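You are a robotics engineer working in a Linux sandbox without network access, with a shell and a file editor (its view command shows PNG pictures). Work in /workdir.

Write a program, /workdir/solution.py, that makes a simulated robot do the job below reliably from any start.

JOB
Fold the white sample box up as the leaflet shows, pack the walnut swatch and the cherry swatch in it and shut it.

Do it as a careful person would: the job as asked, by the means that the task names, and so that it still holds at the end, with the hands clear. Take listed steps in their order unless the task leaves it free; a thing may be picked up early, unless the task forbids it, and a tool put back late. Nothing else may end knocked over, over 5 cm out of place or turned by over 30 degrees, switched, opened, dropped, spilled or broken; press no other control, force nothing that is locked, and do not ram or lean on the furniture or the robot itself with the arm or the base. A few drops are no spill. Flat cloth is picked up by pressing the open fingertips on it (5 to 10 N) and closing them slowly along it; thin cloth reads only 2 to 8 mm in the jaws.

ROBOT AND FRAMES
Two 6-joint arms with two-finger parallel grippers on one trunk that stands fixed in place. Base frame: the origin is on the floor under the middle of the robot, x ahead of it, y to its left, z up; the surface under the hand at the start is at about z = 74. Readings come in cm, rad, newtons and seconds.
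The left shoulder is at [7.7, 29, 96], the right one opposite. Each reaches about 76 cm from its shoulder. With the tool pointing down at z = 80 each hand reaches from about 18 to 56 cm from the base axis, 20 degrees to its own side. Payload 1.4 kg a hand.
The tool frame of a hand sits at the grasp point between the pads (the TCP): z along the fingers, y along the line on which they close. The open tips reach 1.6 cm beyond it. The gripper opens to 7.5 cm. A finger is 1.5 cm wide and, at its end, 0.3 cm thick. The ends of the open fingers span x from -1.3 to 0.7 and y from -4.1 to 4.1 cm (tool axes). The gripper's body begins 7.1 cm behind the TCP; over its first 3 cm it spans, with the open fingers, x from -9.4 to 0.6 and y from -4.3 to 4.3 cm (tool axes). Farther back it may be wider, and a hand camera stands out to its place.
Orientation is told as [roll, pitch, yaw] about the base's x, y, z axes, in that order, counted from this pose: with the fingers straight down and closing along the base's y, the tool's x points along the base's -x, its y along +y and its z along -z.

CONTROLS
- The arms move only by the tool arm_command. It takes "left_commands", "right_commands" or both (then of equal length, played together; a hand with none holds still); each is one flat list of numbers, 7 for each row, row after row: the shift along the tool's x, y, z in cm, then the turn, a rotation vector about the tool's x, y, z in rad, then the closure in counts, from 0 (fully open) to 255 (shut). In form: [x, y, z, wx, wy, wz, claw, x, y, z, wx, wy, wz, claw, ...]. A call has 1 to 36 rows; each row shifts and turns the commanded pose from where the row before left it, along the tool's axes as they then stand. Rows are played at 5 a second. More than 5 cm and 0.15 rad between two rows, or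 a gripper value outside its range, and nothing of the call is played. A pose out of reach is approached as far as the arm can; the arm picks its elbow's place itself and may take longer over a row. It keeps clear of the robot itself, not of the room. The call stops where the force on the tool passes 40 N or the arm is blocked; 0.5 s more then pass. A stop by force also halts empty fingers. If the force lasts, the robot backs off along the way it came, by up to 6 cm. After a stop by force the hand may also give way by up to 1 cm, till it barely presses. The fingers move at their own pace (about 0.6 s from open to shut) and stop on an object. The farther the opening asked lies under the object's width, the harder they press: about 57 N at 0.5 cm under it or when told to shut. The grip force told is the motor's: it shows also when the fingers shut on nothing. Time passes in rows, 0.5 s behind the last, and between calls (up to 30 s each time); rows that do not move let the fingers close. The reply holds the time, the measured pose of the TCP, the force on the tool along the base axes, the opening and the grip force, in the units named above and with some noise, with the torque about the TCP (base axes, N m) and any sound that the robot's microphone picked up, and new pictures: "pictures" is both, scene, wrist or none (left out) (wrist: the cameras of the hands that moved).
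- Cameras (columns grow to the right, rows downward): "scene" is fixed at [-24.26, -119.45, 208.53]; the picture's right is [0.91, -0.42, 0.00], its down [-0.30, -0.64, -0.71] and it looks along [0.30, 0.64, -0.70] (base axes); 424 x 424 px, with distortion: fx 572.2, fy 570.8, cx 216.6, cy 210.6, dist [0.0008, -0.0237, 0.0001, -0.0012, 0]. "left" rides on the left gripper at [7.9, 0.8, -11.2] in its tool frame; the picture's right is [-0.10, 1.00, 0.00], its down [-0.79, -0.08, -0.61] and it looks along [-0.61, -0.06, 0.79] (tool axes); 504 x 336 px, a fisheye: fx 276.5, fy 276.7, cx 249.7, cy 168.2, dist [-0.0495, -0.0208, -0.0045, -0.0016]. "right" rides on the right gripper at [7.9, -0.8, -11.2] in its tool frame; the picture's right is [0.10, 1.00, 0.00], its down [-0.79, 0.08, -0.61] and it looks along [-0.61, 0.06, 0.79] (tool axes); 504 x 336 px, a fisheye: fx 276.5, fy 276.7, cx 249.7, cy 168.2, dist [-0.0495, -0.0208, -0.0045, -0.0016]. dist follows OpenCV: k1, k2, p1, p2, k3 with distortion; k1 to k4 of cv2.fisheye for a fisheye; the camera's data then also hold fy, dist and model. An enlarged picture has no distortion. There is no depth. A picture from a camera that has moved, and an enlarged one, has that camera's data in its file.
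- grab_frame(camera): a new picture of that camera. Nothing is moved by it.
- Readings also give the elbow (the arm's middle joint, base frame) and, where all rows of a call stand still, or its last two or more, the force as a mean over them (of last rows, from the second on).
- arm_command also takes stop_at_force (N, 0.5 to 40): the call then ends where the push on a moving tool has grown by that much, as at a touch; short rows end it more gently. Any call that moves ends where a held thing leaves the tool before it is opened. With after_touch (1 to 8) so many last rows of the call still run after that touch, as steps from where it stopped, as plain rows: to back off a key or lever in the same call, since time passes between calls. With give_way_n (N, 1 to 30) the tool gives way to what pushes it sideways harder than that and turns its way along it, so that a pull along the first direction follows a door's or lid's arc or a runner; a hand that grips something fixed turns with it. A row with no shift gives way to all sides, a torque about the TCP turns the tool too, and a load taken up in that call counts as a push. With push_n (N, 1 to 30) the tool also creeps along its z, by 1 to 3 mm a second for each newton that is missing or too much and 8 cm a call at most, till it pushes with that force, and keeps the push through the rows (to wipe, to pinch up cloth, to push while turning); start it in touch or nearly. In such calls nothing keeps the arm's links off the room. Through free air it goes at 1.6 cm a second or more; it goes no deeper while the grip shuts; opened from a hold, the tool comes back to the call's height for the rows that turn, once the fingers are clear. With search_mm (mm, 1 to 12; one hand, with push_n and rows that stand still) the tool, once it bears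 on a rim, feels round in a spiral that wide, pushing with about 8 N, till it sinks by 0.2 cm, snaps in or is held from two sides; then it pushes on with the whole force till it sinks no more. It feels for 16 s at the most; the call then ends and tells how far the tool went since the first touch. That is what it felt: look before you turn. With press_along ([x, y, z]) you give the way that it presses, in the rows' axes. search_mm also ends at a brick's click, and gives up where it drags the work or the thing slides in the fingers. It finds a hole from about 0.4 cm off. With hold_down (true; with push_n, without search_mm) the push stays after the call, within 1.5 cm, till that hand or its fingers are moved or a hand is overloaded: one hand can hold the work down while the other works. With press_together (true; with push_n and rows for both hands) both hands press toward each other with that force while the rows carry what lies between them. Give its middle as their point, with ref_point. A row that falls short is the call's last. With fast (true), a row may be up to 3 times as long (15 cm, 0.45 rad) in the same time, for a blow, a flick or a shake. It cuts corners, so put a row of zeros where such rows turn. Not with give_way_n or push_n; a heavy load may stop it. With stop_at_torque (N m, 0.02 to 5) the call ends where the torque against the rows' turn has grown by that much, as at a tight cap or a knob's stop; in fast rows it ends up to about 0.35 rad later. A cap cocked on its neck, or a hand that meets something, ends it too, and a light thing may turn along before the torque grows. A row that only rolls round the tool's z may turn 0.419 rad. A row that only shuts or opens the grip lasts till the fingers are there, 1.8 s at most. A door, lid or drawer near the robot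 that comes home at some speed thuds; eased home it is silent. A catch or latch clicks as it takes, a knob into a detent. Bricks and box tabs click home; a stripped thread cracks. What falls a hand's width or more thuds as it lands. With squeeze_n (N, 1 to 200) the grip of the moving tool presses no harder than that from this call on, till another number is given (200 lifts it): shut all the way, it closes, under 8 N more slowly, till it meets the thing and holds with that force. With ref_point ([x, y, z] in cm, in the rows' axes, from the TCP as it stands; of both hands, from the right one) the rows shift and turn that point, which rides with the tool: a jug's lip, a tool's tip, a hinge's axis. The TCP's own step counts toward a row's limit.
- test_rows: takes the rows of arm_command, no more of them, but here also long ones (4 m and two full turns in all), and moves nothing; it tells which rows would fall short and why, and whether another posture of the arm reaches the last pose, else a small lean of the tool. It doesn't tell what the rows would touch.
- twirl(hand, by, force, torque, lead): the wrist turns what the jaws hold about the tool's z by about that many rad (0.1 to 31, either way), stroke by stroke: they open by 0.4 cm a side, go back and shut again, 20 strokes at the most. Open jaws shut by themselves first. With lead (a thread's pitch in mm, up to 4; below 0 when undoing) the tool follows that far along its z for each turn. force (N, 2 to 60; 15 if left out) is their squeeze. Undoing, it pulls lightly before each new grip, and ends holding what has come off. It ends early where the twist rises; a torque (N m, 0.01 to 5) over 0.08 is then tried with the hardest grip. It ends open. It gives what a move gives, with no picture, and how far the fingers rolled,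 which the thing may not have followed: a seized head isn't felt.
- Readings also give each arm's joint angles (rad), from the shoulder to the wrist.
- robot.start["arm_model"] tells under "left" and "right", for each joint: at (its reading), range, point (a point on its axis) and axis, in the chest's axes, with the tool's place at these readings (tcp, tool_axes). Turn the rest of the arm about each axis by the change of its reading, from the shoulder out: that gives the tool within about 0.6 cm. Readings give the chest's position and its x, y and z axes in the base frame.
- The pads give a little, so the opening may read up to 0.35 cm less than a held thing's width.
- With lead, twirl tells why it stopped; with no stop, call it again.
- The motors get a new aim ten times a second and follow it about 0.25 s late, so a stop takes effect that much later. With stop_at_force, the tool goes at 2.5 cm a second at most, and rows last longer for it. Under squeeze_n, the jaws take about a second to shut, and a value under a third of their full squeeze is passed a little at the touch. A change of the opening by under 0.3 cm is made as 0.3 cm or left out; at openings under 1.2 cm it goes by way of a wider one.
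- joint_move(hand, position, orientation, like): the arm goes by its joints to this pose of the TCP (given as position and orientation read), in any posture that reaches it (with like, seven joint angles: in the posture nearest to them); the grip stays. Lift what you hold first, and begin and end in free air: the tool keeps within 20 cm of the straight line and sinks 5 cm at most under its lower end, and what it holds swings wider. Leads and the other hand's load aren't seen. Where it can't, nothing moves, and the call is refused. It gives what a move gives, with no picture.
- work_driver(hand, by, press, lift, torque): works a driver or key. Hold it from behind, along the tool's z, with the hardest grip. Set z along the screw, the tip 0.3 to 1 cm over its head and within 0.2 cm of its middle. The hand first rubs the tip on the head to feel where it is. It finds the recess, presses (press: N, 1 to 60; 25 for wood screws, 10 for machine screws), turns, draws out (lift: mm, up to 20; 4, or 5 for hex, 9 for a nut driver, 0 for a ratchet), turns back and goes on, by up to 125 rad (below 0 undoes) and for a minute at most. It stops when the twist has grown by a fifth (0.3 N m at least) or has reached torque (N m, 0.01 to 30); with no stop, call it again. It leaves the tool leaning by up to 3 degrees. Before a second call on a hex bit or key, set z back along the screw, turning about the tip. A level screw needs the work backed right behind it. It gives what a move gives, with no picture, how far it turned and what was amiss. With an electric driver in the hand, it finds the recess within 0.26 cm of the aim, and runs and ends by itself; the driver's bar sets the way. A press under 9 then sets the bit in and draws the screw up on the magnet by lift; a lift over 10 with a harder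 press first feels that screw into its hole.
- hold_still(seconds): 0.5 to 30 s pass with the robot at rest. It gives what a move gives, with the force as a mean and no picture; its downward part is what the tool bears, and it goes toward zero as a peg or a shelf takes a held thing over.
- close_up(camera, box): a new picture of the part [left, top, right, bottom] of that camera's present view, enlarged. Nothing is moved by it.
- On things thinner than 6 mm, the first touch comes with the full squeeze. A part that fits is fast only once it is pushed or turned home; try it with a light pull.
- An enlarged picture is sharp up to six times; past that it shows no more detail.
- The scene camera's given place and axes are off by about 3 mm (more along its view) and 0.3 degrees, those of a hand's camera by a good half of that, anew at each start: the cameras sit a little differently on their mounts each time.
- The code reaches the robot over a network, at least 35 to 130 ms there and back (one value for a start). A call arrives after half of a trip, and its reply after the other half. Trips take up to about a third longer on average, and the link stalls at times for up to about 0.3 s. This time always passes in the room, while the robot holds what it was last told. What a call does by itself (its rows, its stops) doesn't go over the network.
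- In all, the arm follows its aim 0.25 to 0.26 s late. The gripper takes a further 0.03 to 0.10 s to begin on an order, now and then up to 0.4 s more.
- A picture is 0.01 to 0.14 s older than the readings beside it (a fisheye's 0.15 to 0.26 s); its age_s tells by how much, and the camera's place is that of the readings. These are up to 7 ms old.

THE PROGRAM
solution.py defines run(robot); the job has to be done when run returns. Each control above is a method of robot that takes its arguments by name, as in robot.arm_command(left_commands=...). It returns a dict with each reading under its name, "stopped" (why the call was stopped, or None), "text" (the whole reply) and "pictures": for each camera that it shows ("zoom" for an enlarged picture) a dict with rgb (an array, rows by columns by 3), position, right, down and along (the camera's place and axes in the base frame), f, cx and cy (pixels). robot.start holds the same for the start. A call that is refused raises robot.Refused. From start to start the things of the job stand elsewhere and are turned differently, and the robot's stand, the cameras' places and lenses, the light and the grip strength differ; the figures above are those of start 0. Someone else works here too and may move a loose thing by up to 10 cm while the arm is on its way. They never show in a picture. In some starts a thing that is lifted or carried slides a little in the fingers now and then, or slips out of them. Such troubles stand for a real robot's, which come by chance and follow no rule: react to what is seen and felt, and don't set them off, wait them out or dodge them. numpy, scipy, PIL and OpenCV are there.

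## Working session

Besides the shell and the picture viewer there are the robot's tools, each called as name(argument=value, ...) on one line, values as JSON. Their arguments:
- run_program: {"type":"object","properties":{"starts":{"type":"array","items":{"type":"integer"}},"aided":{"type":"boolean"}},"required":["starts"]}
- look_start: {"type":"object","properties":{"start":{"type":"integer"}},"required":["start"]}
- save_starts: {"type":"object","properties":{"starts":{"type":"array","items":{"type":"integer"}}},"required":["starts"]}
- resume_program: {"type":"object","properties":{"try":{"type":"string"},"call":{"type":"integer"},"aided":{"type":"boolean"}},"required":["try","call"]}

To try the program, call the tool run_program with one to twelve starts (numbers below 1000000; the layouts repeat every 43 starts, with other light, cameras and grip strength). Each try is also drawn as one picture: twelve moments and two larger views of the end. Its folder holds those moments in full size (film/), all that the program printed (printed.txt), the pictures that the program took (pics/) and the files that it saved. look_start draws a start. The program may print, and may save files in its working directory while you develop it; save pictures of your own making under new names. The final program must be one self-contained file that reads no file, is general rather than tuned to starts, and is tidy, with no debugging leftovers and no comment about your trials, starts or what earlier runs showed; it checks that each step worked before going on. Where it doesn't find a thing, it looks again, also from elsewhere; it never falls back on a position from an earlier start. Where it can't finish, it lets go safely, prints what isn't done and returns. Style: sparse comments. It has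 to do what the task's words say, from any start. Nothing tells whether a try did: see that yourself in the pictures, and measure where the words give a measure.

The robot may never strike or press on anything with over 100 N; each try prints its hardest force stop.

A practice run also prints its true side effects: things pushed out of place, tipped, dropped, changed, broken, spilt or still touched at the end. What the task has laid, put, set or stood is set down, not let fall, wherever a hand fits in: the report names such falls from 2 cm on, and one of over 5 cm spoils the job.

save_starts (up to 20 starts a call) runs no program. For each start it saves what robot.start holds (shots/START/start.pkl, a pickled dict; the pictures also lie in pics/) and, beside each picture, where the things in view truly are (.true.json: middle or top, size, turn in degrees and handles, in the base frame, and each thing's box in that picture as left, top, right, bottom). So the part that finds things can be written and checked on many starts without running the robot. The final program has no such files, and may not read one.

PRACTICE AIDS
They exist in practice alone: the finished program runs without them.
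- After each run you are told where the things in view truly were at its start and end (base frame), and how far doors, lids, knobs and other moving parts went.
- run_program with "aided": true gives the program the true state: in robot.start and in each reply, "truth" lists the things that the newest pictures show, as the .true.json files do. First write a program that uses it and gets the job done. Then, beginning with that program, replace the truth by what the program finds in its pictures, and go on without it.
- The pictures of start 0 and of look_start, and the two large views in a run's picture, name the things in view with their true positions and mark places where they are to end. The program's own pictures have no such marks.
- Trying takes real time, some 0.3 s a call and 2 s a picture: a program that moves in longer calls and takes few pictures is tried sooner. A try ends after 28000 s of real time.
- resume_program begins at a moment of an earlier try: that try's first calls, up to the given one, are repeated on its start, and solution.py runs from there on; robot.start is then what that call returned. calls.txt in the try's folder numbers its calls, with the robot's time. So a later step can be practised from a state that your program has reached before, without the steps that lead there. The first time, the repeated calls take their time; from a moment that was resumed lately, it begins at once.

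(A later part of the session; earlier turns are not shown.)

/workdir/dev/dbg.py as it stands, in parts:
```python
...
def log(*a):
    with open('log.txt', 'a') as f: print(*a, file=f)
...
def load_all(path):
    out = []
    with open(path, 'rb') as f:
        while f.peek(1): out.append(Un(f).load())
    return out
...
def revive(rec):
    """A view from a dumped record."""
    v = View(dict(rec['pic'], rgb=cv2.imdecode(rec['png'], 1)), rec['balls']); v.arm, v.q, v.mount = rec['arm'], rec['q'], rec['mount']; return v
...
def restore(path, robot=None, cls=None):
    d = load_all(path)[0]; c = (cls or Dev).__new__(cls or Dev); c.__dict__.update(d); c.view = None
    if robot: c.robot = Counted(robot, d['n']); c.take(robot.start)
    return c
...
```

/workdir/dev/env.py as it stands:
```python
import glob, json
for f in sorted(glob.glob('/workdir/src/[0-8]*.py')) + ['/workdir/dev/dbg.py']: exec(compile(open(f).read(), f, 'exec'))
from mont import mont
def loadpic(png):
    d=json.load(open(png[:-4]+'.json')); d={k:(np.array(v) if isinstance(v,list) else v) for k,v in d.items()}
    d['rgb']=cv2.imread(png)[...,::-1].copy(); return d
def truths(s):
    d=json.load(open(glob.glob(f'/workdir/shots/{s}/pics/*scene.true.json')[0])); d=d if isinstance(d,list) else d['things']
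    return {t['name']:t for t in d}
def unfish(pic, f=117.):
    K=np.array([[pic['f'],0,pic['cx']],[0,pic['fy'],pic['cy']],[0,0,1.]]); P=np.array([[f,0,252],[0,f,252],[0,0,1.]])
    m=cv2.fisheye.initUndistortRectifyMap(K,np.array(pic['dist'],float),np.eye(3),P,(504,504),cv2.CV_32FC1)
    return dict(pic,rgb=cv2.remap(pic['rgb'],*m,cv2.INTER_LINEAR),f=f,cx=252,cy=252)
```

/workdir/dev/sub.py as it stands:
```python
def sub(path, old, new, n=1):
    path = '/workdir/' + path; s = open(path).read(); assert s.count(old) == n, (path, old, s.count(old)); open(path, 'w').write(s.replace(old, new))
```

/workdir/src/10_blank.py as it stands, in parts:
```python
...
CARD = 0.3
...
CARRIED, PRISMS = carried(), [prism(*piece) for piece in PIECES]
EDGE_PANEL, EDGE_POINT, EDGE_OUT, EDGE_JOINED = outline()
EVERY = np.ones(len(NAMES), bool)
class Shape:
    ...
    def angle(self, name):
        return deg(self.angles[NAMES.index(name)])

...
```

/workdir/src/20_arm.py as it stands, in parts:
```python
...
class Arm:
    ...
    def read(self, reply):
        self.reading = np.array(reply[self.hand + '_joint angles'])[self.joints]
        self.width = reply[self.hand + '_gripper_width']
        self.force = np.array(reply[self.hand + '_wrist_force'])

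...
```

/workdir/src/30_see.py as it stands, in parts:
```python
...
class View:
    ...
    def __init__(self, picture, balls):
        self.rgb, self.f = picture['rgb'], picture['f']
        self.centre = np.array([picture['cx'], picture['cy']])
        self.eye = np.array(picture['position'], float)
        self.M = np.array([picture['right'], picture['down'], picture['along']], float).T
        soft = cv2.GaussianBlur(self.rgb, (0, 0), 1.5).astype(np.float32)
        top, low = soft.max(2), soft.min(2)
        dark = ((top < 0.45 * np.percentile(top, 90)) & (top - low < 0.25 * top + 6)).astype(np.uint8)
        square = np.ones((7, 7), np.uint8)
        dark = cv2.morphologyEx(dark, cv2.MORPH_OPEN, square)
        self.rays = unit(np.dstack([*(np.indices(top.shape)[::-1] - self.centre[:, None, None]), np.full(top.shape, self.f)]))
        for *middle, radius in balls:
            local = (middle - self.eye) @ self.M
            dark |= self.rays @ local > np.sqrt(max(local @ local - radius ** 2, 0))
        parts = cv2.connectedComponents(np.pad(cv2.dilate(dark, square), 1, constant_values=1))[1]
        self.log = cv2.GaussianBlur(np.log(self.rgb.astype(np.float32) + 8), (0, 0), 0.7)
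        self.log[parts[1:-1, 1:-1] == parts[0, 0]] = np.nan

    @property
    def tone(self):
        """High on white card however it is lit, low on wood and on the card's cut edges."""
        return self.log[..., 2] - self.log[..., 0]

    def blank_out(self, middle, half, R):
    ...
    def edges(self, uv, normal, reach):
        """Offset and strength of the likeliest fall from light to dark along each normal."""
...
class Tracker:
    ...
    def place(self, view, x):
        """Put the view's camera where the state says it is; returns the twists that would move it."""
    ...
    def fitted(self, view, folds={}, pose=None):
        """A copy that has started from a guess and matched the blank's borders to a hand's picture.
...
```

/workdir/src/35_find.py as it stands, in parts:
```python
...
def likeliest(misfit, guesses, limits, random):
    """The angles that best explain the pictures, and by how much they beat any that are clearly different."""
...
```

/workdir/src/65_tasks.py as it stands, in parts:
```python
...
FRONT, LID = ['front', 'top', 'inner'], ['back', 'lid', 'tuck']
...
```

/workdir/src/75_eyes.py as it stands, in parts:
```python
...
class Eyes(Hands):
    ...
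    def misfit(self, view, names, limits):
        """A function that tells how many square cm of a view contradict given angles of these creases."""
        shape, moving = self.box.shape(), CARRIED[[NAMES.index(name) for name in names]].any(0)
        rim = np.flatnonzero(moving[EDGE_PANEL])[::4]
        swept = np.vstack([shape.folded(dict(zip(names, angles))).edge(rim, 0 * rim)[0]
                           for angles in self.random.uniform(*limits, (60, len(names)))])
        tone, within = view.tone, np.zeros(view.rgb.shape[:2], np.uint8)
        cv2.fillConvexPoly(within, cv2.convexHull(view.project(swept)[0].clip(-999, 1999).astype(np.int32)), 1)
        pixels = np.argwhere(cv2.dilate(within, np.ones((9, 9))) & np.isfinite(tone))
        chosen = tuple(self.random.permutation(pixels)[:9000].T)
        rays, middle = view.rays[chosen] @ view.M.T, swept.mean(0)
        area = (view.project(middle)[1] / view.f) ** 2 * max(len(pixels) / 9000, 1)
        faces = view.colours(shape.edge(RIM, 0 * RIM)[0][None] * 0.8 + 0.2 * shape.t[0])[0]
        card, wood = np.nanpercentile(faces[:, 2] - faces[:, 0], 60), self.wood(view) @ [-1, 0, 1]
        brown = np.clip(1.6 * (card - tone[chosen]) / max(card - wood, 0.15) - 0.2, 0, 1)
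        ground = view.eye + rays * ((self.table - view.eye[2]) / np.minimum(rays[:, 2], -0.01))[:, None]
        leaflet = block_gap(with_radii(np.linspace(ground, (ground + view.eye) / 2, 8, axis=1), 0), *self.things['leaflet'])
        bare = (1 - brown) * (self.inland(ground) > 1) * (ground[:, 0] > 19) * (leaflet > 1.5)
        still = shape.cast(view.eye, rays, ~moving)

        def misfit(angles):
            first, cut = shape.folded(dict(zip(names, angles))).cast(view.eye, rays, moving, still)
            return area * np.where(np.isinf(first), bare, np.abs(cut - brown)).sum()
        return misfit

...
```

View /workdir/view/a.png

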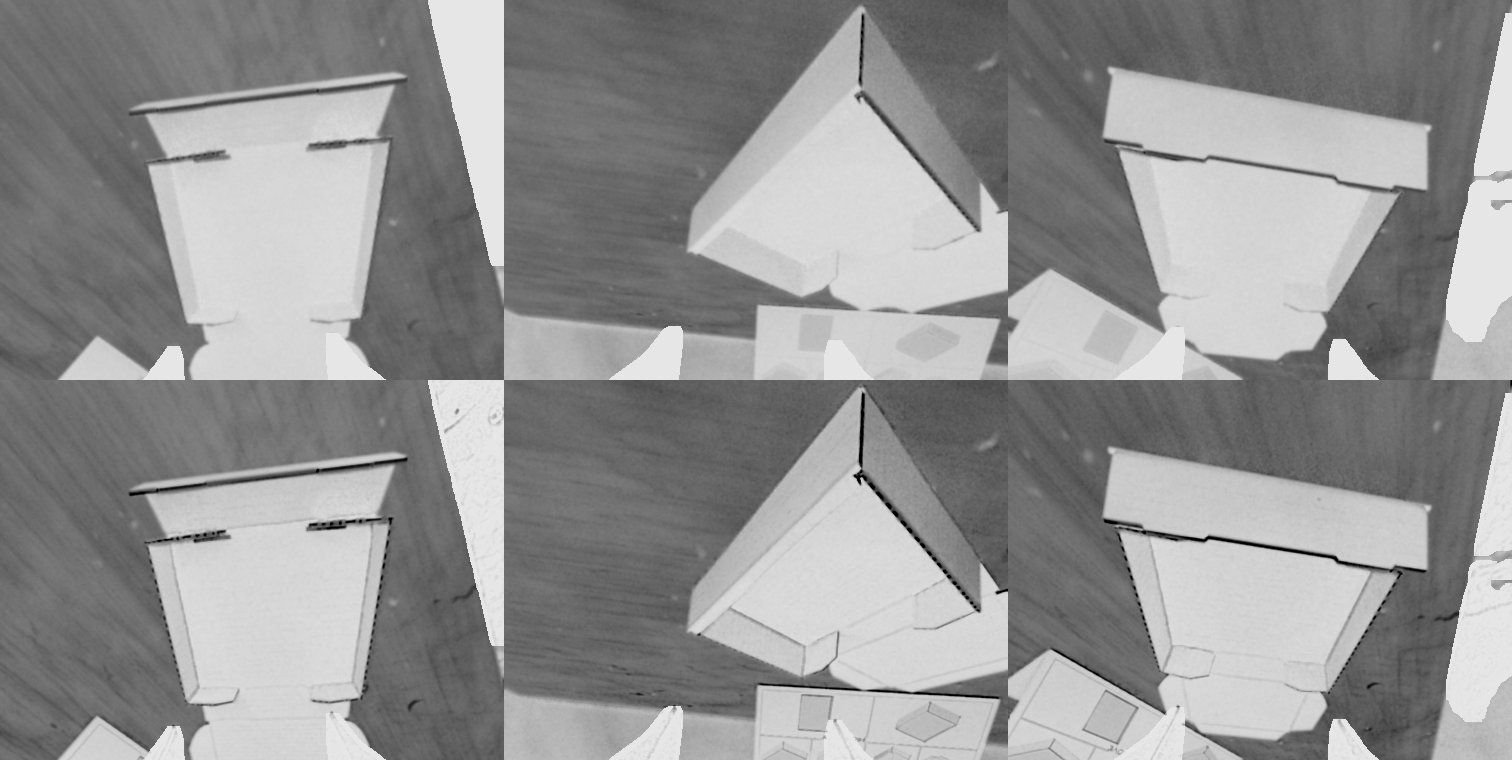

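```bash
cd /workdir; export OMP_NUM_THREADS=1 OPENBLAS_NUM_THREADS=1; python3 - <<'EOF'
exec(open('dev/sub.py').read())
p='src/30_see.py'
sub(p,'''        self.log[parts[1:-1, 1:-1] == parts[0, 0]] = np.nan

    @property
    def tone(self):
        """High on white card however it is lit, low on wood and on the card's cut edges."""
        return self.log[..., 2] - self.log[..., 0]
''','''        lines = cv2.morphologyEx(self.log[..., 1], cv2.MORPH_BLACKHAT, np.ones((5, 5)))
        self.log[parts[1:-1, 1:-1] == parts[0, 0]] = np.nan
        self.tone = self.log[..., 2] - self.log[..., 0] - 0.6 * lines  # high on card, low on wood and on cut edges
''')
sub('src/75_eyes.py',"brown = np.clip(1.6 * (card - tone[chosen]) / max(card - wood, 0.15) - 0.2, 0, 1)","""brown = np.nan_to_num(card - tone) / max(card - wood, 0.15)
        brown = np.clip(1.6 * brown + cv2.morphologyEx(brown, cv2.MORPH_TOPHAT, np.ones((5, 5))) - 0.55, 0, 1)[chosen]""")
sub('src/10_blank.py',"EDGE_PANEL, EDGE_POINT,","""PRISMS += [(0, np.vstack([np.eye(3), -np.eye(3)]), np.array([u + 1.8, -7.3, CARD + 0.01, 1.8 - u, 7.7, 0]), np.ones(6, bool))
           for u in (-5.45, 5.45)]  # the slots for the tabs
EDGE_PANEL, EDGE_POINT,""")
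EOF
cat > dev/q2.py <<'EOF'
exec(open('dev/env.py').read())
import warnings; warnings.simplefilter('ignore')
def lim(n): return (-50,112) if 'ear' in n else (0,120) if n=='inner' else (0,105)
for run in sys.argv[1:]:
    c=restore(sorted(glob.glob('runs/%s/st/*'%run))[0])
    for r in load_all('runs/%s/looks.pkl'%run):
        if not r.get('narrow'): continue
        v=revive(r); out=''
        for names,G in ((FRONT,[(70,60,45),(25,20,15)]),(['near back ear','near side'],[(25,68)]),(['far back ear','far side'],[(25,68)]),(['near front ear','near side'],[(25,68)])):
            T=[r['T'].get(n,0) for n in names]; t0=time.time()
            b=r['box'].fitted(v); c.box=b; b.place(v,b.x); L=np.array([lim(n) for n in names],float).T
            m=c.misfit(v,names,L); best,margin=likeliest(m,np.array(G,float),L,c.random)
            f=b.fitted(v,dict(zip(names,best))); got=np.array([f.angle(n) for n in names])
            out+=' | %s %s %s m%.1f t%.1f%s'%(np.round(T).astype(int),best.round().astype(int),got.round().astype(int),margin,m(T)-m(best),' BAD' if np.abs(got-T).max()>10 else '')
        print(r['n'],'%d/%d'%(b.found,b.missed),out,flush=True)
EOF
time python3 - 066_start11 < dev/q2.py
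```

```text
508 376/9  | [47 37 15] [44 42 14] [46 41 13] m8.5 t2.2 | [85 88] [85 89] [85 88] m0.9 t-0.7 | [90 83] [89 83] [89 83] m1.9 t0.5 | [90 88] [90 88] [90 88] m4.6 t-0.0
511 214/30  | [47 37 15] [46 33 18] [45 33 19] m0.3 t0.7 | [85 88] [25 87] [25 86] m0.2 t0.9 BAD | [90 83] [90 84] [90 84] m5.8 t0.5 | [90 88] [91 86] [91 86] m0.2 t0.8
515 478/35  | [47 37 15] [48 49  2] [48 48  3] m3.7 t8.9 BAD | [85 88] [23 86] [23 87] m0.0 t2.8 BAD | [90 83] [90 83] [90 84] m2.2 t0.0 | [90 88] [89 86] [89 87] m1.7 t2.9
519 425/18  | [47 37 15] [49 30 21] [48 32 22] m0.4 t9.1 | [85 88] [32 89] [33 88] m0.0 t-0.2 BAD | [90 83] [14 83] [14 82] m0.1 t-0.0 BAD | [90 88] [76 88] [76 88] m0.0 t-0.0 BAD
523 411/3  | [47 37 15] [50  3 51] [49  4 52] m3.7 t11.3 BAD | [85 88] [81 88] [83 88] m0.1 t-0.1 | [90 83] [90 83] [90 83] m0.2 t-0.0 | [90 88] [91 88] [91 88] m0.3 t0.3
558 153/4  | [ 90  79 100] [90 70 46] [90 70 46] m0.1 t-0.0 BAD | [85 90] [85 90] [86 89] m1.2 t-0.4 | [90 89] [89 90] [90 89] m1.5 t0.9 | [90 90] [83 90] [83 89] m3.7 t0.0
561 154/18  | [ 90  79 100] [ 89  60 117] [ 90  59 117] m0.1 t0.4 BAD | [85 90] [25 88] [25 89] m0.1 t0.9 BAD | [90 89] [90 91] [90 90] m5.9 t0.6 | [90 90] [ 0 88] [-1 90] m0.0 t1.0 BAD
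565 378/21  | [ 90  79 100] [91 75 49] [90 76 49] m0.2 t0.4 BAD | [85 90] [87 89] [87 89] m0.0 t3.1 | [90 89] [90 88] [90 89] m2.0 t-0.0 | [90 90] [-34  89] [-34  89] m0.6 t2.6 BAD
569 382/13  | [ 90  79 100] [88 60 45] [88 61 46] m0.2 t0.0 BAD | [85 90] [28 90] [29 90] m0.1 t-0.1 BAD | [90 89] [23 89] [23 89] m0.3 t0.1 BAD | [90 90] [91 90] [91 90] m1.4 t-0.1
573 331/3  | [ 90  79 100] [88 60 45] [88 59 45] m0.1 t0.0 BAD | [85 90] [86 90] [86 90] m0.2 t-0.3 | [90 89] [27 89] [27 89] m0.2 t0.2 BAD | [90 90] [92 90] [92 90] m1.4 t0.1
599 82/1  | [90 81 98] [89 62 45] [89 62 45] m0.2 t-0.0 BAD | [85 90] [26 90] [26 89] m0.2 t0.7 BAD | [90 89] [25 89] [25 88] m0.1 t-0.4 BAD | [90 90] [81 90] [81 89] m1.1 t-1.4
603 306/32  | [90 81 98] [89 69 45] [89 69 45] m0.1 t-0.1 BAD | [85 90] [23 90] [23 90] m0.2 t0.3 BAD | [90 89] [22 90] [22 89] m0.2 t0.5 BAD | [90 90] [94 90] [94 90] m2.7 t0.1
607 164/20  | [90 81 98] [90 75 50] [89 75 50] m0.2 t0.5 BAD | [85 90] [24 89] [24 89] m0.2 t1.1 BAD | [90 89] [90 89] [90 89] m3.8 t0.1 | [90 90] [76 89] [76 90] m0.8 t0.7 BAD
real	1m13.325s
user	1m6.274s
sys	0m0.158s
```

```bash
cd /workdir; sed -n '/#1[0-9][0-9] PINCH_UP near side/,/#294 look/p' runs/064_start4/log.txt | grep -v ' look ' | cut -c1-165 | sed 's/ the readings are.*//' | awk 'NR<=9 || (NR>=16&&NR<=23) || (NR>=34 && NR<=44)'; echo; sed -n '/#154 CARRY_OVER/,/#183 look/p' runs/064_start11/log.txt | cut -c1-150
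```

```text
#178 PINCH_UP near side: left ('near side', -5.5, -1, 0) merit 0.68 help None
   !! #184 arm_command stopped in row 1 (left hand): the force on the tool passed its limit at 40 N (the readings are from after the stop); the commanded pose is now
#190 = t=311 inner=12 FS=86 FFE=-37 FBE=-37 (39.3, 5.7, 74.1, 12.0, 0) | est err(-0.8 -0.1 -0) 
#190 PINCH_UP near side: left ('near side', -5.5, -1, 0) merit 0.55 help None
#201 = t=331 inner=12 FS=85 FFE=-37 FBE=-37 NS=14 (39.0, 5.6, 74.1, 12.0, 0) | est err(-0.8 -0.1 -0) NS=11/14
#201 CARRY_OVER near side: right ('near side', 180, -5.5, 1, 28, (0, 0)) merit 0.72 help (('base', np.float64(5.0), 6), 25, 7.5, 0, 14, 0)
      #215 r at [-14.2  -5.6  -0.1] lag [-0.1  0.1  0.3] F [ 3. -1.  4.] ff [ 4.  0. -0.] w5.0 NS=11 (39.0, 5.6, 12.0)
      #216 r at [-14.   -5.6   0.7] lag [0.  0.1 0.6] F [ 4. -2.  8.] ff [ 5. -0.  1.] w5.0 NS=21 (39.0, 5.6, 12.0)
      #217 r at [-13.5  -5.6   1.9] lag [0.2 0.1 0.5] F [ 3. -3. 10.] ff [4. 0. 1.] w4.6 NS=34 (39.1, 5.6, 12.0)
      #224 r at [-7.4 -5.9  1.9] lag [0.3 0.4 0.5] F [-0. -1.  3.] ff [ 3.  0. -4.] w3.0  (39.1, 5.6, 12.0)
      #225 r at [-7.8 -6.5  0.8] lag [1.1 1.  1.5] F [ 0. -1.  2.] ff [ 2.  0. -9.] w3.0  (39.1, 5.6, 12.0)
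      #226 r at [-7.2 -6.7  0.5] lag [0.8 1.2 1.5] F [ 0. -0.  1.] ff [  2.   0. -13.] w3.0  (39.1, 5.6, 12.0)
      #227 r at [-7.5 -6.9 -0.1] lag [1.2 1.4 1.8] F [-0. -0. -0.] ff [  2.  -0. -17.] w3.0  (39.1, 5.6, 12.0)
      #228 r at [-7.5 -6.8  0. ] lag [1.4 1.3 1.3] F [-1.  0. -4.] ff [  1.   0. -21.] w3.0  (39.1, 5.6, 12.0)
      #229 r at [-7.4 -6.8  0. ] lag [1.4 1.3 1. ] F [ -0.   1. -10.] ff [  1.   0. -25.] w2.9  (39.1, 5.6, 12.0)
#235 = t=376 inner=12 FS=85 FFE=-37 FBE=-37 NS=14 (39.1, 5.6, 74.1, 12.0, 0) | est err(-0.4 -0.1 0) inner=15/12
#235 CARRY_OVER near side: right ('near side', 180, -5.5, 1, 28, (0, 0)) merit 0.62 help (('base', np.float64(5.0), 6), 25, 7.5, 0, 14, 0)
      #255 r at [-7.8 -6.5  0.8] lag [1.2 1.  1.6] F [ 0. -1.  2.] ff [ 2. -0. -9.] w3.0  (39.1, 5.5, 12.0)
      #256 r at [-7.4 -6.8  0.4] lag [1.  1.3 1.6] F [ 0. -1.  2.] ff [  2.   0. -13.] w3.0  (39.1, 5.5, 12.0)
      #257 r at [-7.6 -6.9 -0. ] lag [1.3 1.4 1.7] F [ 0. -0. -0.] ff [  2.  -0. -17.] w3.0  (39.1, 5.5, 12.0)
      #258 r at [-7.6 -6.8  0. ] lag [1.5 1.3 1.3] F [-0.  0. -4.] ff [  1.   0. -21.] w3.0  (39.1, 5.5, 12.0)
      #259 r at [-7.6 -6.8  0. ] lag [1.5 1.3 1.1] F [-0.  1. -9.] ff [  1.  -0. -25.] w3.0  (39.1, 5.5, 12.0)
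#265 = t=415 inner=12 FS=85 FFE=-37 FBE=-37 NS=15 (39.1, 5.5, 74.1, 12.0, 0) | est err(-0.4 -0.1 -0) NS=21/15 inner=16/12
#265 CARRY_OVER near side: right ('near side', 180, -5.5, 1, 28, (0, 0)) merit 0.60 help (('base', np.float64(5.0), 6), 25, 7.5, 0, 14, 0)
      #277 r at [-13.9  -5.6   0.1] lag [-0.2  0.1  0.1] F [ 3. -0.  2.] ff [ 4. -0. -1.] w5.1 NS=11 (39.1, 5.5, 12.0)
      #278 r at [-13.9  -5.7   0.6] lag [0.2 0.2 0.6] F [ 3. -2.  6.] ff [4. 0. 0.] w4.9 NS=18 (39.1, 5.5, 12.0)
      #279 r at [-13.4  -5.7   1.7] lag [0.4 0.2 0.4] F [ 4. -1.  7.] ff [ 4. -0.  1.] w4.4 NS=32 (39.1, 5.5, 12.0)
      #280 r at [-13.2  -5.7   2.3] lag [1.  0.2 0.5] F [ 4. -3. 10.] ff [3. 0. 1.] w3.8 NS=38 (39.1, 5.5, 12.0)

#154 CARRY_OVER near side: left ('near side', 180, 5.5, -1, 28, (12, 12)) merit 1.44 help (('base', np.float64(1.5), -6), 25, 7.5, 0, 0, 0)
  #156 look r 220/37 err(-0.5 -0.0 -1) FFE=5/-17 FBE=-4/-17 
  #161 look l 161/24 err(-0.6 -0.2 -1) FFE=5/-17 FBE=-5/-17 
      #166 l at [-13.9   5.6   0.2] lag [-0.2 -0.1  0. ] F [3. 0. 1.] ff [ 4. -0. -0.] w5.0 NS=13 FS=82 FFE=-17 FBE=-17 (39.5, 3.1, -27.0)
      #167 l at [-13.8   5.5   0.7] lag [ 0.1 -0.   0.6] F [ 2.  2. 10.] ff [5. 0. 1.] w5.0 NS=20 (39.5, 3.1, -27.0)
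      #168 l at [-13.2   5.6   2. ] lag [ 0.1 -0.1  0.4] F [ 1.  2. 11.] ff [ 4. -0.  1.] w4.6 NS=37 (39.5, 3.1, -27.0)
      #169 l at [-13.    5.6   2.7] lag [ 0.8 -0.1  0.4] F [ 2.  2. 10.] ff [ 3. -0.  1.] w4.0 NS=41 (39.5, 3.1, -27.0)
      #170 l at [-12.3   5.5   3.4] lag [ 1.1 -0.   0.3] F [3. 1. 7.] ff [3. 0. 1.] w3.4 NS=54 (39.5, 3.1, -28.0)
      #171 l at [-8.9  5.5  4.3] lag [-1.2 -0.  -0.8] F [ 4. -0.  1.] ff [ 5. -0.  0.] w3.2 NS=98 (39.5, 3.1, -28.0)
      #172 l at [-8.   5.5  4.1] lag [-1.3  0.  -0.6] F [ 3.  0. -0.] ff [ 5. -0. -1.] w3.2 NS=110 (39.5, 3.1, -28.0)
      #173 l at [-7.3  5.5  3.7] lag [-1.2  0.  -0.4] F [ 2.  0. -1.] ff [ 5. -0. -2.] w3.1 NS=122 (39.5, 3.1, -28.0)
      #174 l at [-7.5  5.4  3. ] lag [-0.3  0.1  0. ] F [ 2.  1. -1.] ff [ 4.  0. -3.] w3.1 NS=126 (39.5, 3.1, -28.0)
      #175 l at [-7.9  5.5  2.2] lag [0.8 0.  0.2] F [ 2.  1. -2.] ff [ 3.  0. -4.] w3.1 NS=129 (39.5, 3.1, -28.0)
      #176 l at [-8.7  5.6  1.4] lag [ 2.1 -0.1  1. ] F [ 2.  0. -4.] ff [ 2. -0. -9.] w3.1 NS=121 (39.5, 3.1, -28.0)
      #177 l at [-9.5  5.9  0.1] lag [ 3.1 -0.4  1.9] F [ 3.  1. -2.] ff [  2.  -0. -13.] w3.1 NS=85 (39.5, 3.1, -28.0)
      #178 l at [-9.5  5.9  0.1] lag [ 3.2 -0.4  1.6] F [ 3.  1. -3.] ff [  2.   0. -17.] w3.1  (39.5, 3.1, -28.0)
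      #179 l at [-9.4  6.   0.1] lag [ 3.3 -0.5  1.3] F [  3.  -0. -10.] ff [  1.  -0. -21.] w3.1  (39.5, 3.1, -28.0)
      #180 l at [-9.4  5.9  0.1] lag [ 3.4 -0.4  1. ] F [  3.  -1. -17.] ff [  1.  -0. -25.] w3.1  (39.5, 3.1, -28.0)
  #183 look l 160/22 err(-0.7 -0.2 -0) inner=13/10 FFE=5/-17 FBE=-9/-17 [NS 68+-1.6]
```

```bash
cd /workdir && wc -l src/*.py dev/dbg.py dev/dry.py && cat src/00_head.py src/10_blank.py src/20_arm.py
```

```text
    67 src/00_head.py
   162 src/10_blank.py
   157 src/20_arm.py
   178 src/30_see.py
   131 src/35_find.py
   190 src/40_cell.py
   135 src/50_plan.py
   282 src/60_strokes.py
    92 src/65_tasks.py
    70 src/70_hands.py
   199 src/75_eyes.py
   172 src/78_move.py
   239 src/80_job.py
   111 dev/dbg.py
    67 dev/dry.py
  2252 total
"""Folds the sample box from its flat blank, packs the two swatches and shuts the lid.

Lengths are in cm, forces in N. The box frame has its origin under the middle of the base, u towards
the far side wall, v towards the lid and z up.
"""
import re
from collections import Counter, namedtuple
from contextlib import suppress
from copy import deepcopy
from itertools import product

import cv2
import numpy as np
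from scipy.spatial.transform import Rotation

rad, deg, norm = np.radians, np.degrees, np.linalg.norm
U, V, Z = np.eye(3)
HANDS = ('left', 'right')


class Trouble(Exception):
    pass


def skew(a):
    return np.array([[0, -a[2], a[1]], [a[2], 0, -a[0]], [-a[1], a[0], 0]])


def rv(w):
    angle = norm(w)
    K = skew(np.asarray(w) / max(angle, 1e-12))
    return np.eye(3) + np.sin(angle) * K + (1 - np.cos(angle)) * K @ K


def rvec(R):
    return Rotation.from_matrix(R).as_rotvec()


def turn(axis, degrees):
    return rv(rad(degrees) * np.asarray(axis, float))


def cross(a, b):
    return a[..., [1, 2, 0]] * b[..., [2, 0, 1]] - a[..., [2, 0, 1]] * b[..., [1, 2, 0]]


def dot(a, b):
    return np.sum(a * b, -1)


def unit(a):
    return a / (norm(a, axis=-1, keepdims=True) + 1e-12)


def heading(degrees):
    return np.array([np.cos(rad(degrees)), np.sin(rad(degrees)), 0])


def bearing(a):
    return deg(np.arctan2(a[1], a[0]))


def down(yaw=0, lean=0, towards=0):
    """Tool pointing down with its body towards yaw, then leant so that the fingers point towards a heading."""
    return turn(heading(towards - 90), lean) @ turn(Z, yaw) @ np.diag([-1.0, 1.0, -1.0])


# The blank

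CARD = 0.3


def mirrored(half):
    return half + [(-u, v) for u, v in half[::-1]]


def blank_panels():
    """name: parent, a point of the crease, the way the panel lies from it, its convex outlines."""
    tabs = [[(s * 3.9, -18.18), (s * 7.0, -18.18), (s * 7.2, -17.88), (s * 3.7, -17.88)] for s in (1, -1)]
    panels = {
        'base': (None, (0, 0), (1, 0), [mirrored([(9.65, -8.16), (9.65, 8.17)])]),
        'front': ('base', (0, -8.16), (0, -1), [mirrored([(9.8, -12.86), (9.8, -8.16)])]),
        'top': ('front', (0, -12.86), (0, -1), [mirrored([(9.45, -13.54), (9.45, -12.86)])]),
        'inner': ('top', (0, -13.54), (0, -1), [mirrored([(9.25, -17.88), (9.45, -13.54)])] + tabs),
        'back': ('base', (0, 8.17), (0, 1), [mirrored([(9.65, 8.17), (9.65, 12.87)])]),
        'lid': ('back', (0, 12.87), (0, 1), [mirrored([(9.2, 12.87), (9.2, 28.13)])]),
        'tuck': ('lid', (0, 28.13), (0, 1), [mirrored([(8.7, 28.13), (7.5, 32.0)])])}
    for s, at in ((1, 'far '), (-1, 'near ')):
        for name, parent, crease, way, shape in (
                ('side', 'base', (9.65, 0), (s, 0), [(9.65, -7.82), (14.37, -7.82), (14.37, 7.82), (9.65, 7.82)]),
                ('front ear', at + 'side', (0, -7.82), (0, -1),
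                 [(10.03, -7.82), (10.03, -13.64), (13.22, -13.64), (14.22, -11.6), (14.22, -7.82)]),
                ('back ear', at + 'side', (0, 7.82), (0, 1),
                 [(10.03, 7.82), (14.22, 7.82), (14.22, 11.3), (13.22, 13.3), (10.03, 13.3)]),
                ('wing', 'lid', (9.2, 0), (s, 0),
                 [(9.2, 13.45), (9.95, 13.65), (10.75, 14.15), (11.5, 15.0), (12.3, 16.15), (13.1, 17.8), (13.1, 26.0),
                  (9.2, 27.45)])):
            panels[at + name] = (parent, (s * crease[0], crease[1]), way, [[(s * u, v) for u, v in shape]])
    return panels


def borders(shape):
    """Start, direction, length and outward normal of each side of a convex outline."""
    start = np.array(shape, float)
    step = np.roll(start, -1, 0) - start
    out = unit(step)[:, ::-1] * [1, -1]
    return start, unit(step), norm(step, axis=1), out * np.sign(out[0] @ (start[0] - start.mean(0)))


BLANK = blank_panels()
NAMES = list(BLANK)
PIECES = [(i, *borders(shape)) for i, name in enumerate(NAMES) for shape in BLANK[name][3]]
CREASE = np.array([[*BLANK[name][1], CARD / 2] for name in NAMES])
WAY = np.array([[*BLANK[name][2], 0.0] for name in NAMES])
HINGE = cross(WAY, Z)
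PARENT = [None] + [NAMES.index(BLANK[name][0]) for name in NAMES[1:]]


def carried():
    """[i, j] tells whether panel j swings with the crease of panel i."""
    below = np.eye(len(NAMES), dtype=bool)
    for i in range(len(NAMES) - 1, 0, -1):
        below[PARENT[i]] |= below[i]
    return below


def joined(points):
    return np.any([(points @ out.T - dot(start, out) < 0.02).all(1) for _, start, _, _, out in PIECES], 0)


def outline(step=0.4):
    """Samples along all borders: panel, point, outward normal, and whether the border is a crease."""
    rows = []
    for i, *sides in PIECES:
        for start, way, length, out in zip(*sides):
            n = max(1, int(length / step))
            points = start + ((np.arange(n) + 0.5) / n * length)[:, None] * way
            rows += [[i, *p, CARD / 2, *out, 0, crease] for p, crease in zip(points, joined(points + 0.05 * out))]
    rows = np.array(rows)
    return rows[:, 0].astype(int), rows[:, 1:4], rows[:, 4:7], rows[:, 7] > 0


def prism(i, start, way, length, out):
    """The planes that bound a piece, and which of them are cut edges."""
    cut = ~joined(start + way * length[:, None] / 2 + 0.05 * out)
    return i, np.vstack([np.pad(out, ((0, 0), (0, 1))), Z, -Z]), np.r_[dot(start, out), CARD, 0], np.r_[cut, False, False]


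CARRIED, PRISMS = carried(), [prism(*piece) for piece in PIECES]
PRISMS += [(0, np.vstack([np.eye(3), -np.eye(3)]), np.array([u + 1.8, -7.3, CARD + 0.01, 1.8 - u, 7.7, 0]), np.ones(6, bool))
           for u in (-5.45, 5.45)]  # the slots for the tabs
EDGE_PANEL, EDGE_POINT, EDGE_OUT, EDGE_JOINED = outline()
EVERY = np.ones(len(NAMES), bool)


class Shape:
    """The blank with its base at (B, c) and its creases at the given angles."""

    def __init__(self, B, c, angles):
        self.R, self.t = np.empty((len(NAMES), 3, 3)), np.empty((len(NAMES), 3))
        self.R[0], self.t[0], self.angles = B, c, angles
        for i in range(1, len(NAMES)):
            j = PARENT[i]
            self.R[i] = self.R[j] @ rv(angles[i] * HINGE[i])
            self.t[i] = self.t[j] + (self.R[j] - self.R[i]) @ CREASE[i]

    def angle(self, name):
        return deg(self.angles[NAMES.index(name)])

    def folded(self, folds):
        angles = [rad(folds[name]) if name in folds else a for name, a in zip(NAMES, self.angles)]
        return Shape(self.R[0], self.t[0], angles)

    def at(self, name, u, v, z=CARD / 2):
        i = NAMES.index(name)
        return self.R[i] @ [u, v, z] + self.t[i]

    def flat(self):
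        """The panels that lie on the table."""
        return [name for name, R, t in zip(NAMES, self.R, self.t) if R[2, 2] > 0.99 and abs(t[2] - self.t[0, 2]) < 2]

    def axes(self, name):
        return self.R[NAMES.index(name)]

    def edge(self, idx, face):
        """Points on one face of the card, and the outward and face normals there."""
        R = self.R[EDGE_PANEL[idx]]
        local = EDGE_POINT[idx] + np.multiply.outer(face, Z) * CARD / 2
        return (np.einsum('nij,nj->ni', R, local) + self.t[EDGE_PANEL[idx]],
                np.einsum('nij,nj->ni', R, EDGE_OUT[idx]), R[:, :, 2])

    def cast(self, eye, rays, panels=EVERY, behind=(np.inf, False)):
        """How far each ray runs till it meets one of these panels, and whether it meets a cut edge there."""
        first, cut = (np.broadcast_to(value, len(rays)).copy() for value in behind)
        for i, normals, offsets, cuts in PRISMS:
            if panels[i]:
                normals = normals @ self.R[i].T
                speed = normals @ rays.T
                reach = (offsets - normals @ (eye - self.t[i]))[:, None] / (speed + 1e-12)
                enter = np.where(speed < 0, reach, 0)
                last = enter.max(0)
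                met = np.flatnonzero((last < np.where(speed < 0, first, reach).min(0)) & (last > 0))
                first[met], cut[met] = last[met], cuts[enter[:, met].argmax(0)]
        return first, cut

    def seen(self, eye, blur=0.006):
        """Border samples that show white card against wood or a cut edge: index, face, and the way to the brown side."""
        idx, face = np.tile(np.arange(len(EDGE_POINT)), 2), np.repeat([1, -1], len(EDGE_POINT))
        P, out, up = self.edge(idx, face)
        ray, distance = unit(P - eye), norm(P - eye, axis=1)
        across = unit(cross(ray, cross(up, out)))
        (a, cut_a), (b, cut_b) = (self.cast(eye, ray + side * blur * across) for side in (1, -1))
        white_a, white_b = np.isfinite(a) & ~cut_a, np.isfinite(b) & ~cut_b
        across *= np.where(white_a, -1, 1)[:, None]
        bare = (face * dot(ray, up) < 0) | (dot(ray, out) < -0.2) & (face * dot(across, up) < 0) & ~EDGE_JOINED[idx]
        keep = bare & (white_a != white_b) & (np.minimum(a, b) > distance - 0.8)
        return idx[keep], face[keep], across[keep]

    def gap(self, balls, skip=()):
        """Least distance from any of the balls to the card."""
        best = np.inf
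        for i, start, _, _, out in PIECES:
            if NAMES[i] not in skip:
                p = (balls[..., :3] - self.t[i]) @ self.R[i]
                beside = np.maximum((p[..., :2] @ out.T - dot(start, out)).max(-1), 0)
                best = np.minimum(best, (np.hypot(beside, p[..., 2] - CARD / 2) - CARD / 2 - balls[..., 3]).min(-1))
        return best


# The arms

SERVO = np.array([80, 80, 80, 10, 10, 10]) * 100.0  # N cm per rad
FLEX = rad([0.12, 0.05, 0.05, 0.3, 0.35, 0.5]) / 100  # rad per N cm
OPEN = 7.5
TIP = np.array([0.15, 0, 1.6])
WRIST = np.array([-4.4, 0, -16.62])
LINKS = [3.8] * 3 + [4.3] * 7 + [4.5]  # radii of the balls from the wrist to the elbow


def hand_balls():
    """Balls (x, y, z, r) that cover the shut hand in its tool frame, and the finger that each moves with."""
    balls = []
    for s in (-1, 1):
        for t in np.linspace(0, 1, 6):
            balls.append((0.4 + 0.3 * t, s * (0.1 + 1.5 * t), 1.3 - 6.4 * t, 0.35 + 0.7 * t, s))
            balls.append((-0.2 - 6.7 * t, s * (0.1 + 1.8 * t), 1.3 - 5.9 * t, 0.35 + 0.8 * t, s))
    balls += [(x, y, -6.9, 1.1, 0) for x in (-9.2, -4.4, 0.4) for y in (-5.7, -1.9, 1.9, 5.7)]
    balls += [(-4.4, 0, z, 3.0, 0) for z in (-11, -14, -16.5)]
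    balls += [(3.5, 0, -12.2, 1.2, 0), (6.3, 0, -12.2, 1.2, 0), (9.3, 0, -11.9, 2.3, 0)]
    return np.array(balls)


HAND = hand_balls()
FINGERS = HAND[:, 4] != 0
ZERO = np.zeros(3)


class Step(namedtuple('Step', 'at R point width force torque', defaults=(TIP, OPEN, ZERO, ZERO))):
    """A point of the tool at a place, with the load that the hand exerts there; may hold arrays of them."""

    @property
    def tcp(self):
        return self.at - dot(self.R, self.point[..., None, :])

    def raised(self, height):
        return Step(self.at + height * Z, self.R, self.point, self.width)

    def moved(self, R, t):
        return Step(self.at @ R.T + t, R @ self.R, self.point, self.width, self.force @ R.T, self.torque @ R.T)


def lowest(R):
    """The corner of the fingertip that meets the table first."""
    return TIP - 0.55 * np.clip(R[2, 0] * 10, -1, 1) * U


def with_radii(middles, radii):
    return np.concatenate([middles, np.broadcast_to(np.reshape(radii, (-1, 1)), middles.shape[:-1] + (1,))], -1)


def hand_at(p, R, width):
    local = HAND[:, :3] + np.multiply.outer(np.divide(width, 2), np.outer(HAND[:, 4], V))
    return with_radii(local @ np.swapaxes(R, -1, -2) + p[..., None, :], HAND[:, 3])


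def read_pose(reply, hand):
    R = Rotation.from_euler('xyz', reply[hand + '_orientation']).as_matrix() @ down()
    return np.array(reply[hand + '_position'], float), R


class Arm:
    """Kinematics and state of one arm. Joint angles are true ones: the reading plus self.offset."""

    def __init__(self, start, hand):
        model = start['arm_model'][hand]
        chest, origin = np.array(start['chest axes'], float).T, np.array(start['chest position'], float)
        self.hand = hand
        self.side = 1 if hand == 'left' else -1
        self.joints = [i for i, a in enumerate(model['axis']) if norm(a) > 0.5]
        self.home, self.range = np.array(model['at'])[self.joints], np.array(model['range'])[self.joints]
        self.point = np.array(model['point'])[self.joints] @ chest.T + origin
        self.axis = unit(np.array(model['axis'])[self.joints] @ chest.T)
        self.K = np.array([skew(a) for a in self.axis])
        self.tcp = chest @ model['tcp'] + origin
        self.tool = Rotation.from_matrix(chest @ np.array(model['tool_axes']).T).as_matrix()
        p, R, points, _ = self.fk(np.array([0, 0, 0, 0, np.pi / 2, 0]))
        self.links = np.diff(np.vstack([points[:4], p + R @ WRIST]) @ [1j, 0, 1])
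        self.range[2, 0] = 0.3 - np.angle(self.links[2] / self.links[1])
        self.offset, self.claw, self.holding, self.load, self.adrift = np.zeros(6), 0, None, np.zeros((0, 4)), False
        self.read(start)
        self.aim, self.aim_pose = self.reading, read_pose(start, hand)

    def read(self, reply):
        self.reading = np.array(reply[self.hand + '_joint angles'])[self.joints]
        self.width = reply[self.hand + '_gripper_width']
        self.force = np.array(reply[self.hand + '_wrist_force'])

    @property
    def q(self):
        return self.reading + self.offset - (self.aim - self.reading) * SERVO * FLEX

    def fk(self, q):
        """TCP, tool axes, and a point and the direction of each joint's axis."""
        d = (q - self.home)[..., None, None]
        steps = np.eye(3) + np.sin(d) * self.K + (1 - np.cos(d)) * (self.K @ self.K)
        R, t = np.eye(3), np.zeros(3)
        points, axes = np.empty(q.shape + (3,)), np.empty(q.shape + (3,))
        for i in range(6):
            points[..., i, :], axes[..., i, :] = R @ self.point[i] + t, R @ self.axis[i]
            R = R @ steps[..., i, :, :]
            t = points[..., i, :] - R @ self.point[i]
        return R @ self.tcp + t, R @ self.tool, points, axes

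    def where(self, point=TIP):
        p, R = self.fk(self.q)[:2]
        return p + R @ point

    def ik(self, p, R):
        """Joint angles for a pose, elbow up; a pose out of reach gives a straight elbow."""
        shoulder, upper, lower, last = self.links
        wrist = p + R @ WRIST - self.point[0]
        radial = unit(wrist * [1, 1, 0])
        lateral = cross(Z, radial)
        axis = unit(cross(R[..., 2], lateral))
        pitch = (np.arctan2(dot(axis, radial), axis[..., 2]) + np.pi / 2) % (2 * np.pi)
        span = wrist[..., 2] + 1j * dot(wrist, radial) - shoulder - last * np.exp(1j * pitch)
        cosine = (abs(span) ** 2 - abs(upper) ** 2 - abs(lower) ** 2) / (2 * abs(upper * lower))
        elbow = np.arccos(np.clip(cosine, -1, 1)) - np.angle(lower / upper)
        lift = np.angle(span / (upper + lower * np.exp(1j * elbow)))
        return np.stack([-self.side * np.arctan2(wrist[..., 1], wrist[..., 0]), lift, elbow, pitch - lift - elbow,
                         np.arccos(np.clip(-self.side * dot(R[..., 2], lateral), -1, 1)),
                         self.side * np.arctan2(-dot(R[..., 1], axis), -dot(R[..., 0], axis))], -1)

    def margin(self, q):
        """Distance in rad to the nearest joint limit."""
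        return np.minimum(q - self.offset - self.range[:, 0], self.range[:, 1] - q + self.offset).min(-1)

    def solve(self, step):
        """Joint angles for a step, and those to aim at, so that the soft joints exert its load there."""
        q = self.ik(step.tcp, step.R)
        _, _, points, axes = self.fk(q)
        moment = cross(step.at[..., None, :] - points, step.force[..., None, :]) + step.torque[..., None, :]
        return q, q + dot(axes, moment) * (1 / SERVO + FLEX)

    def balls(self, q, width=None):
        p, R, points, axes = self.fk(q)
        elbow, wrist, fifth = (points[..., i, :] for i in (2, 3, 4))
        knee = elbow - 5.8 * cross(axes[..., 2, :], unit(wrist - elbow))
        motor = fifth + 3.1 * self.side * axes[..., 4, :]
        links = np.stack([*np.linspace(wrist, motor, 3), *np.linspace(knee, wrist, 7), elbow], -2)
        load = self.load[:, :3] @ np.swapaxes(R, -1, -2) + p[..., None, :]
        return np.concatenate([hand_at(p, R, self.width if width is None else width),
                               with_radii(links, LINKS), with_radii(load, self.load[:, 3])], -2)


def ball_gap(A, B):
    """Least gap between the balls A (..., n, 4) and the balls B (m, 4)."""
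    squares = dot(A[..., :3], A[..., :3])[..., None] + dot(B[:, :3], B[:, :3]) - 2 * A[..., :3] @ B[:, :3].T
    return ((np.sqrt(np.abs(squares)) - B[:, 3]).min(-1) - A[..., 3]).min(-1)


def block_gap(balls, middle, half, R=np.eye(3)):
    outside = np.abs((balls[..., :3] - middle) @ R) - half
    return (norm(np.maximum(outside, 0), axis=-1) + np.minimum(outside.max(-1), 0) - balls[..., 3]).min(-1)
```

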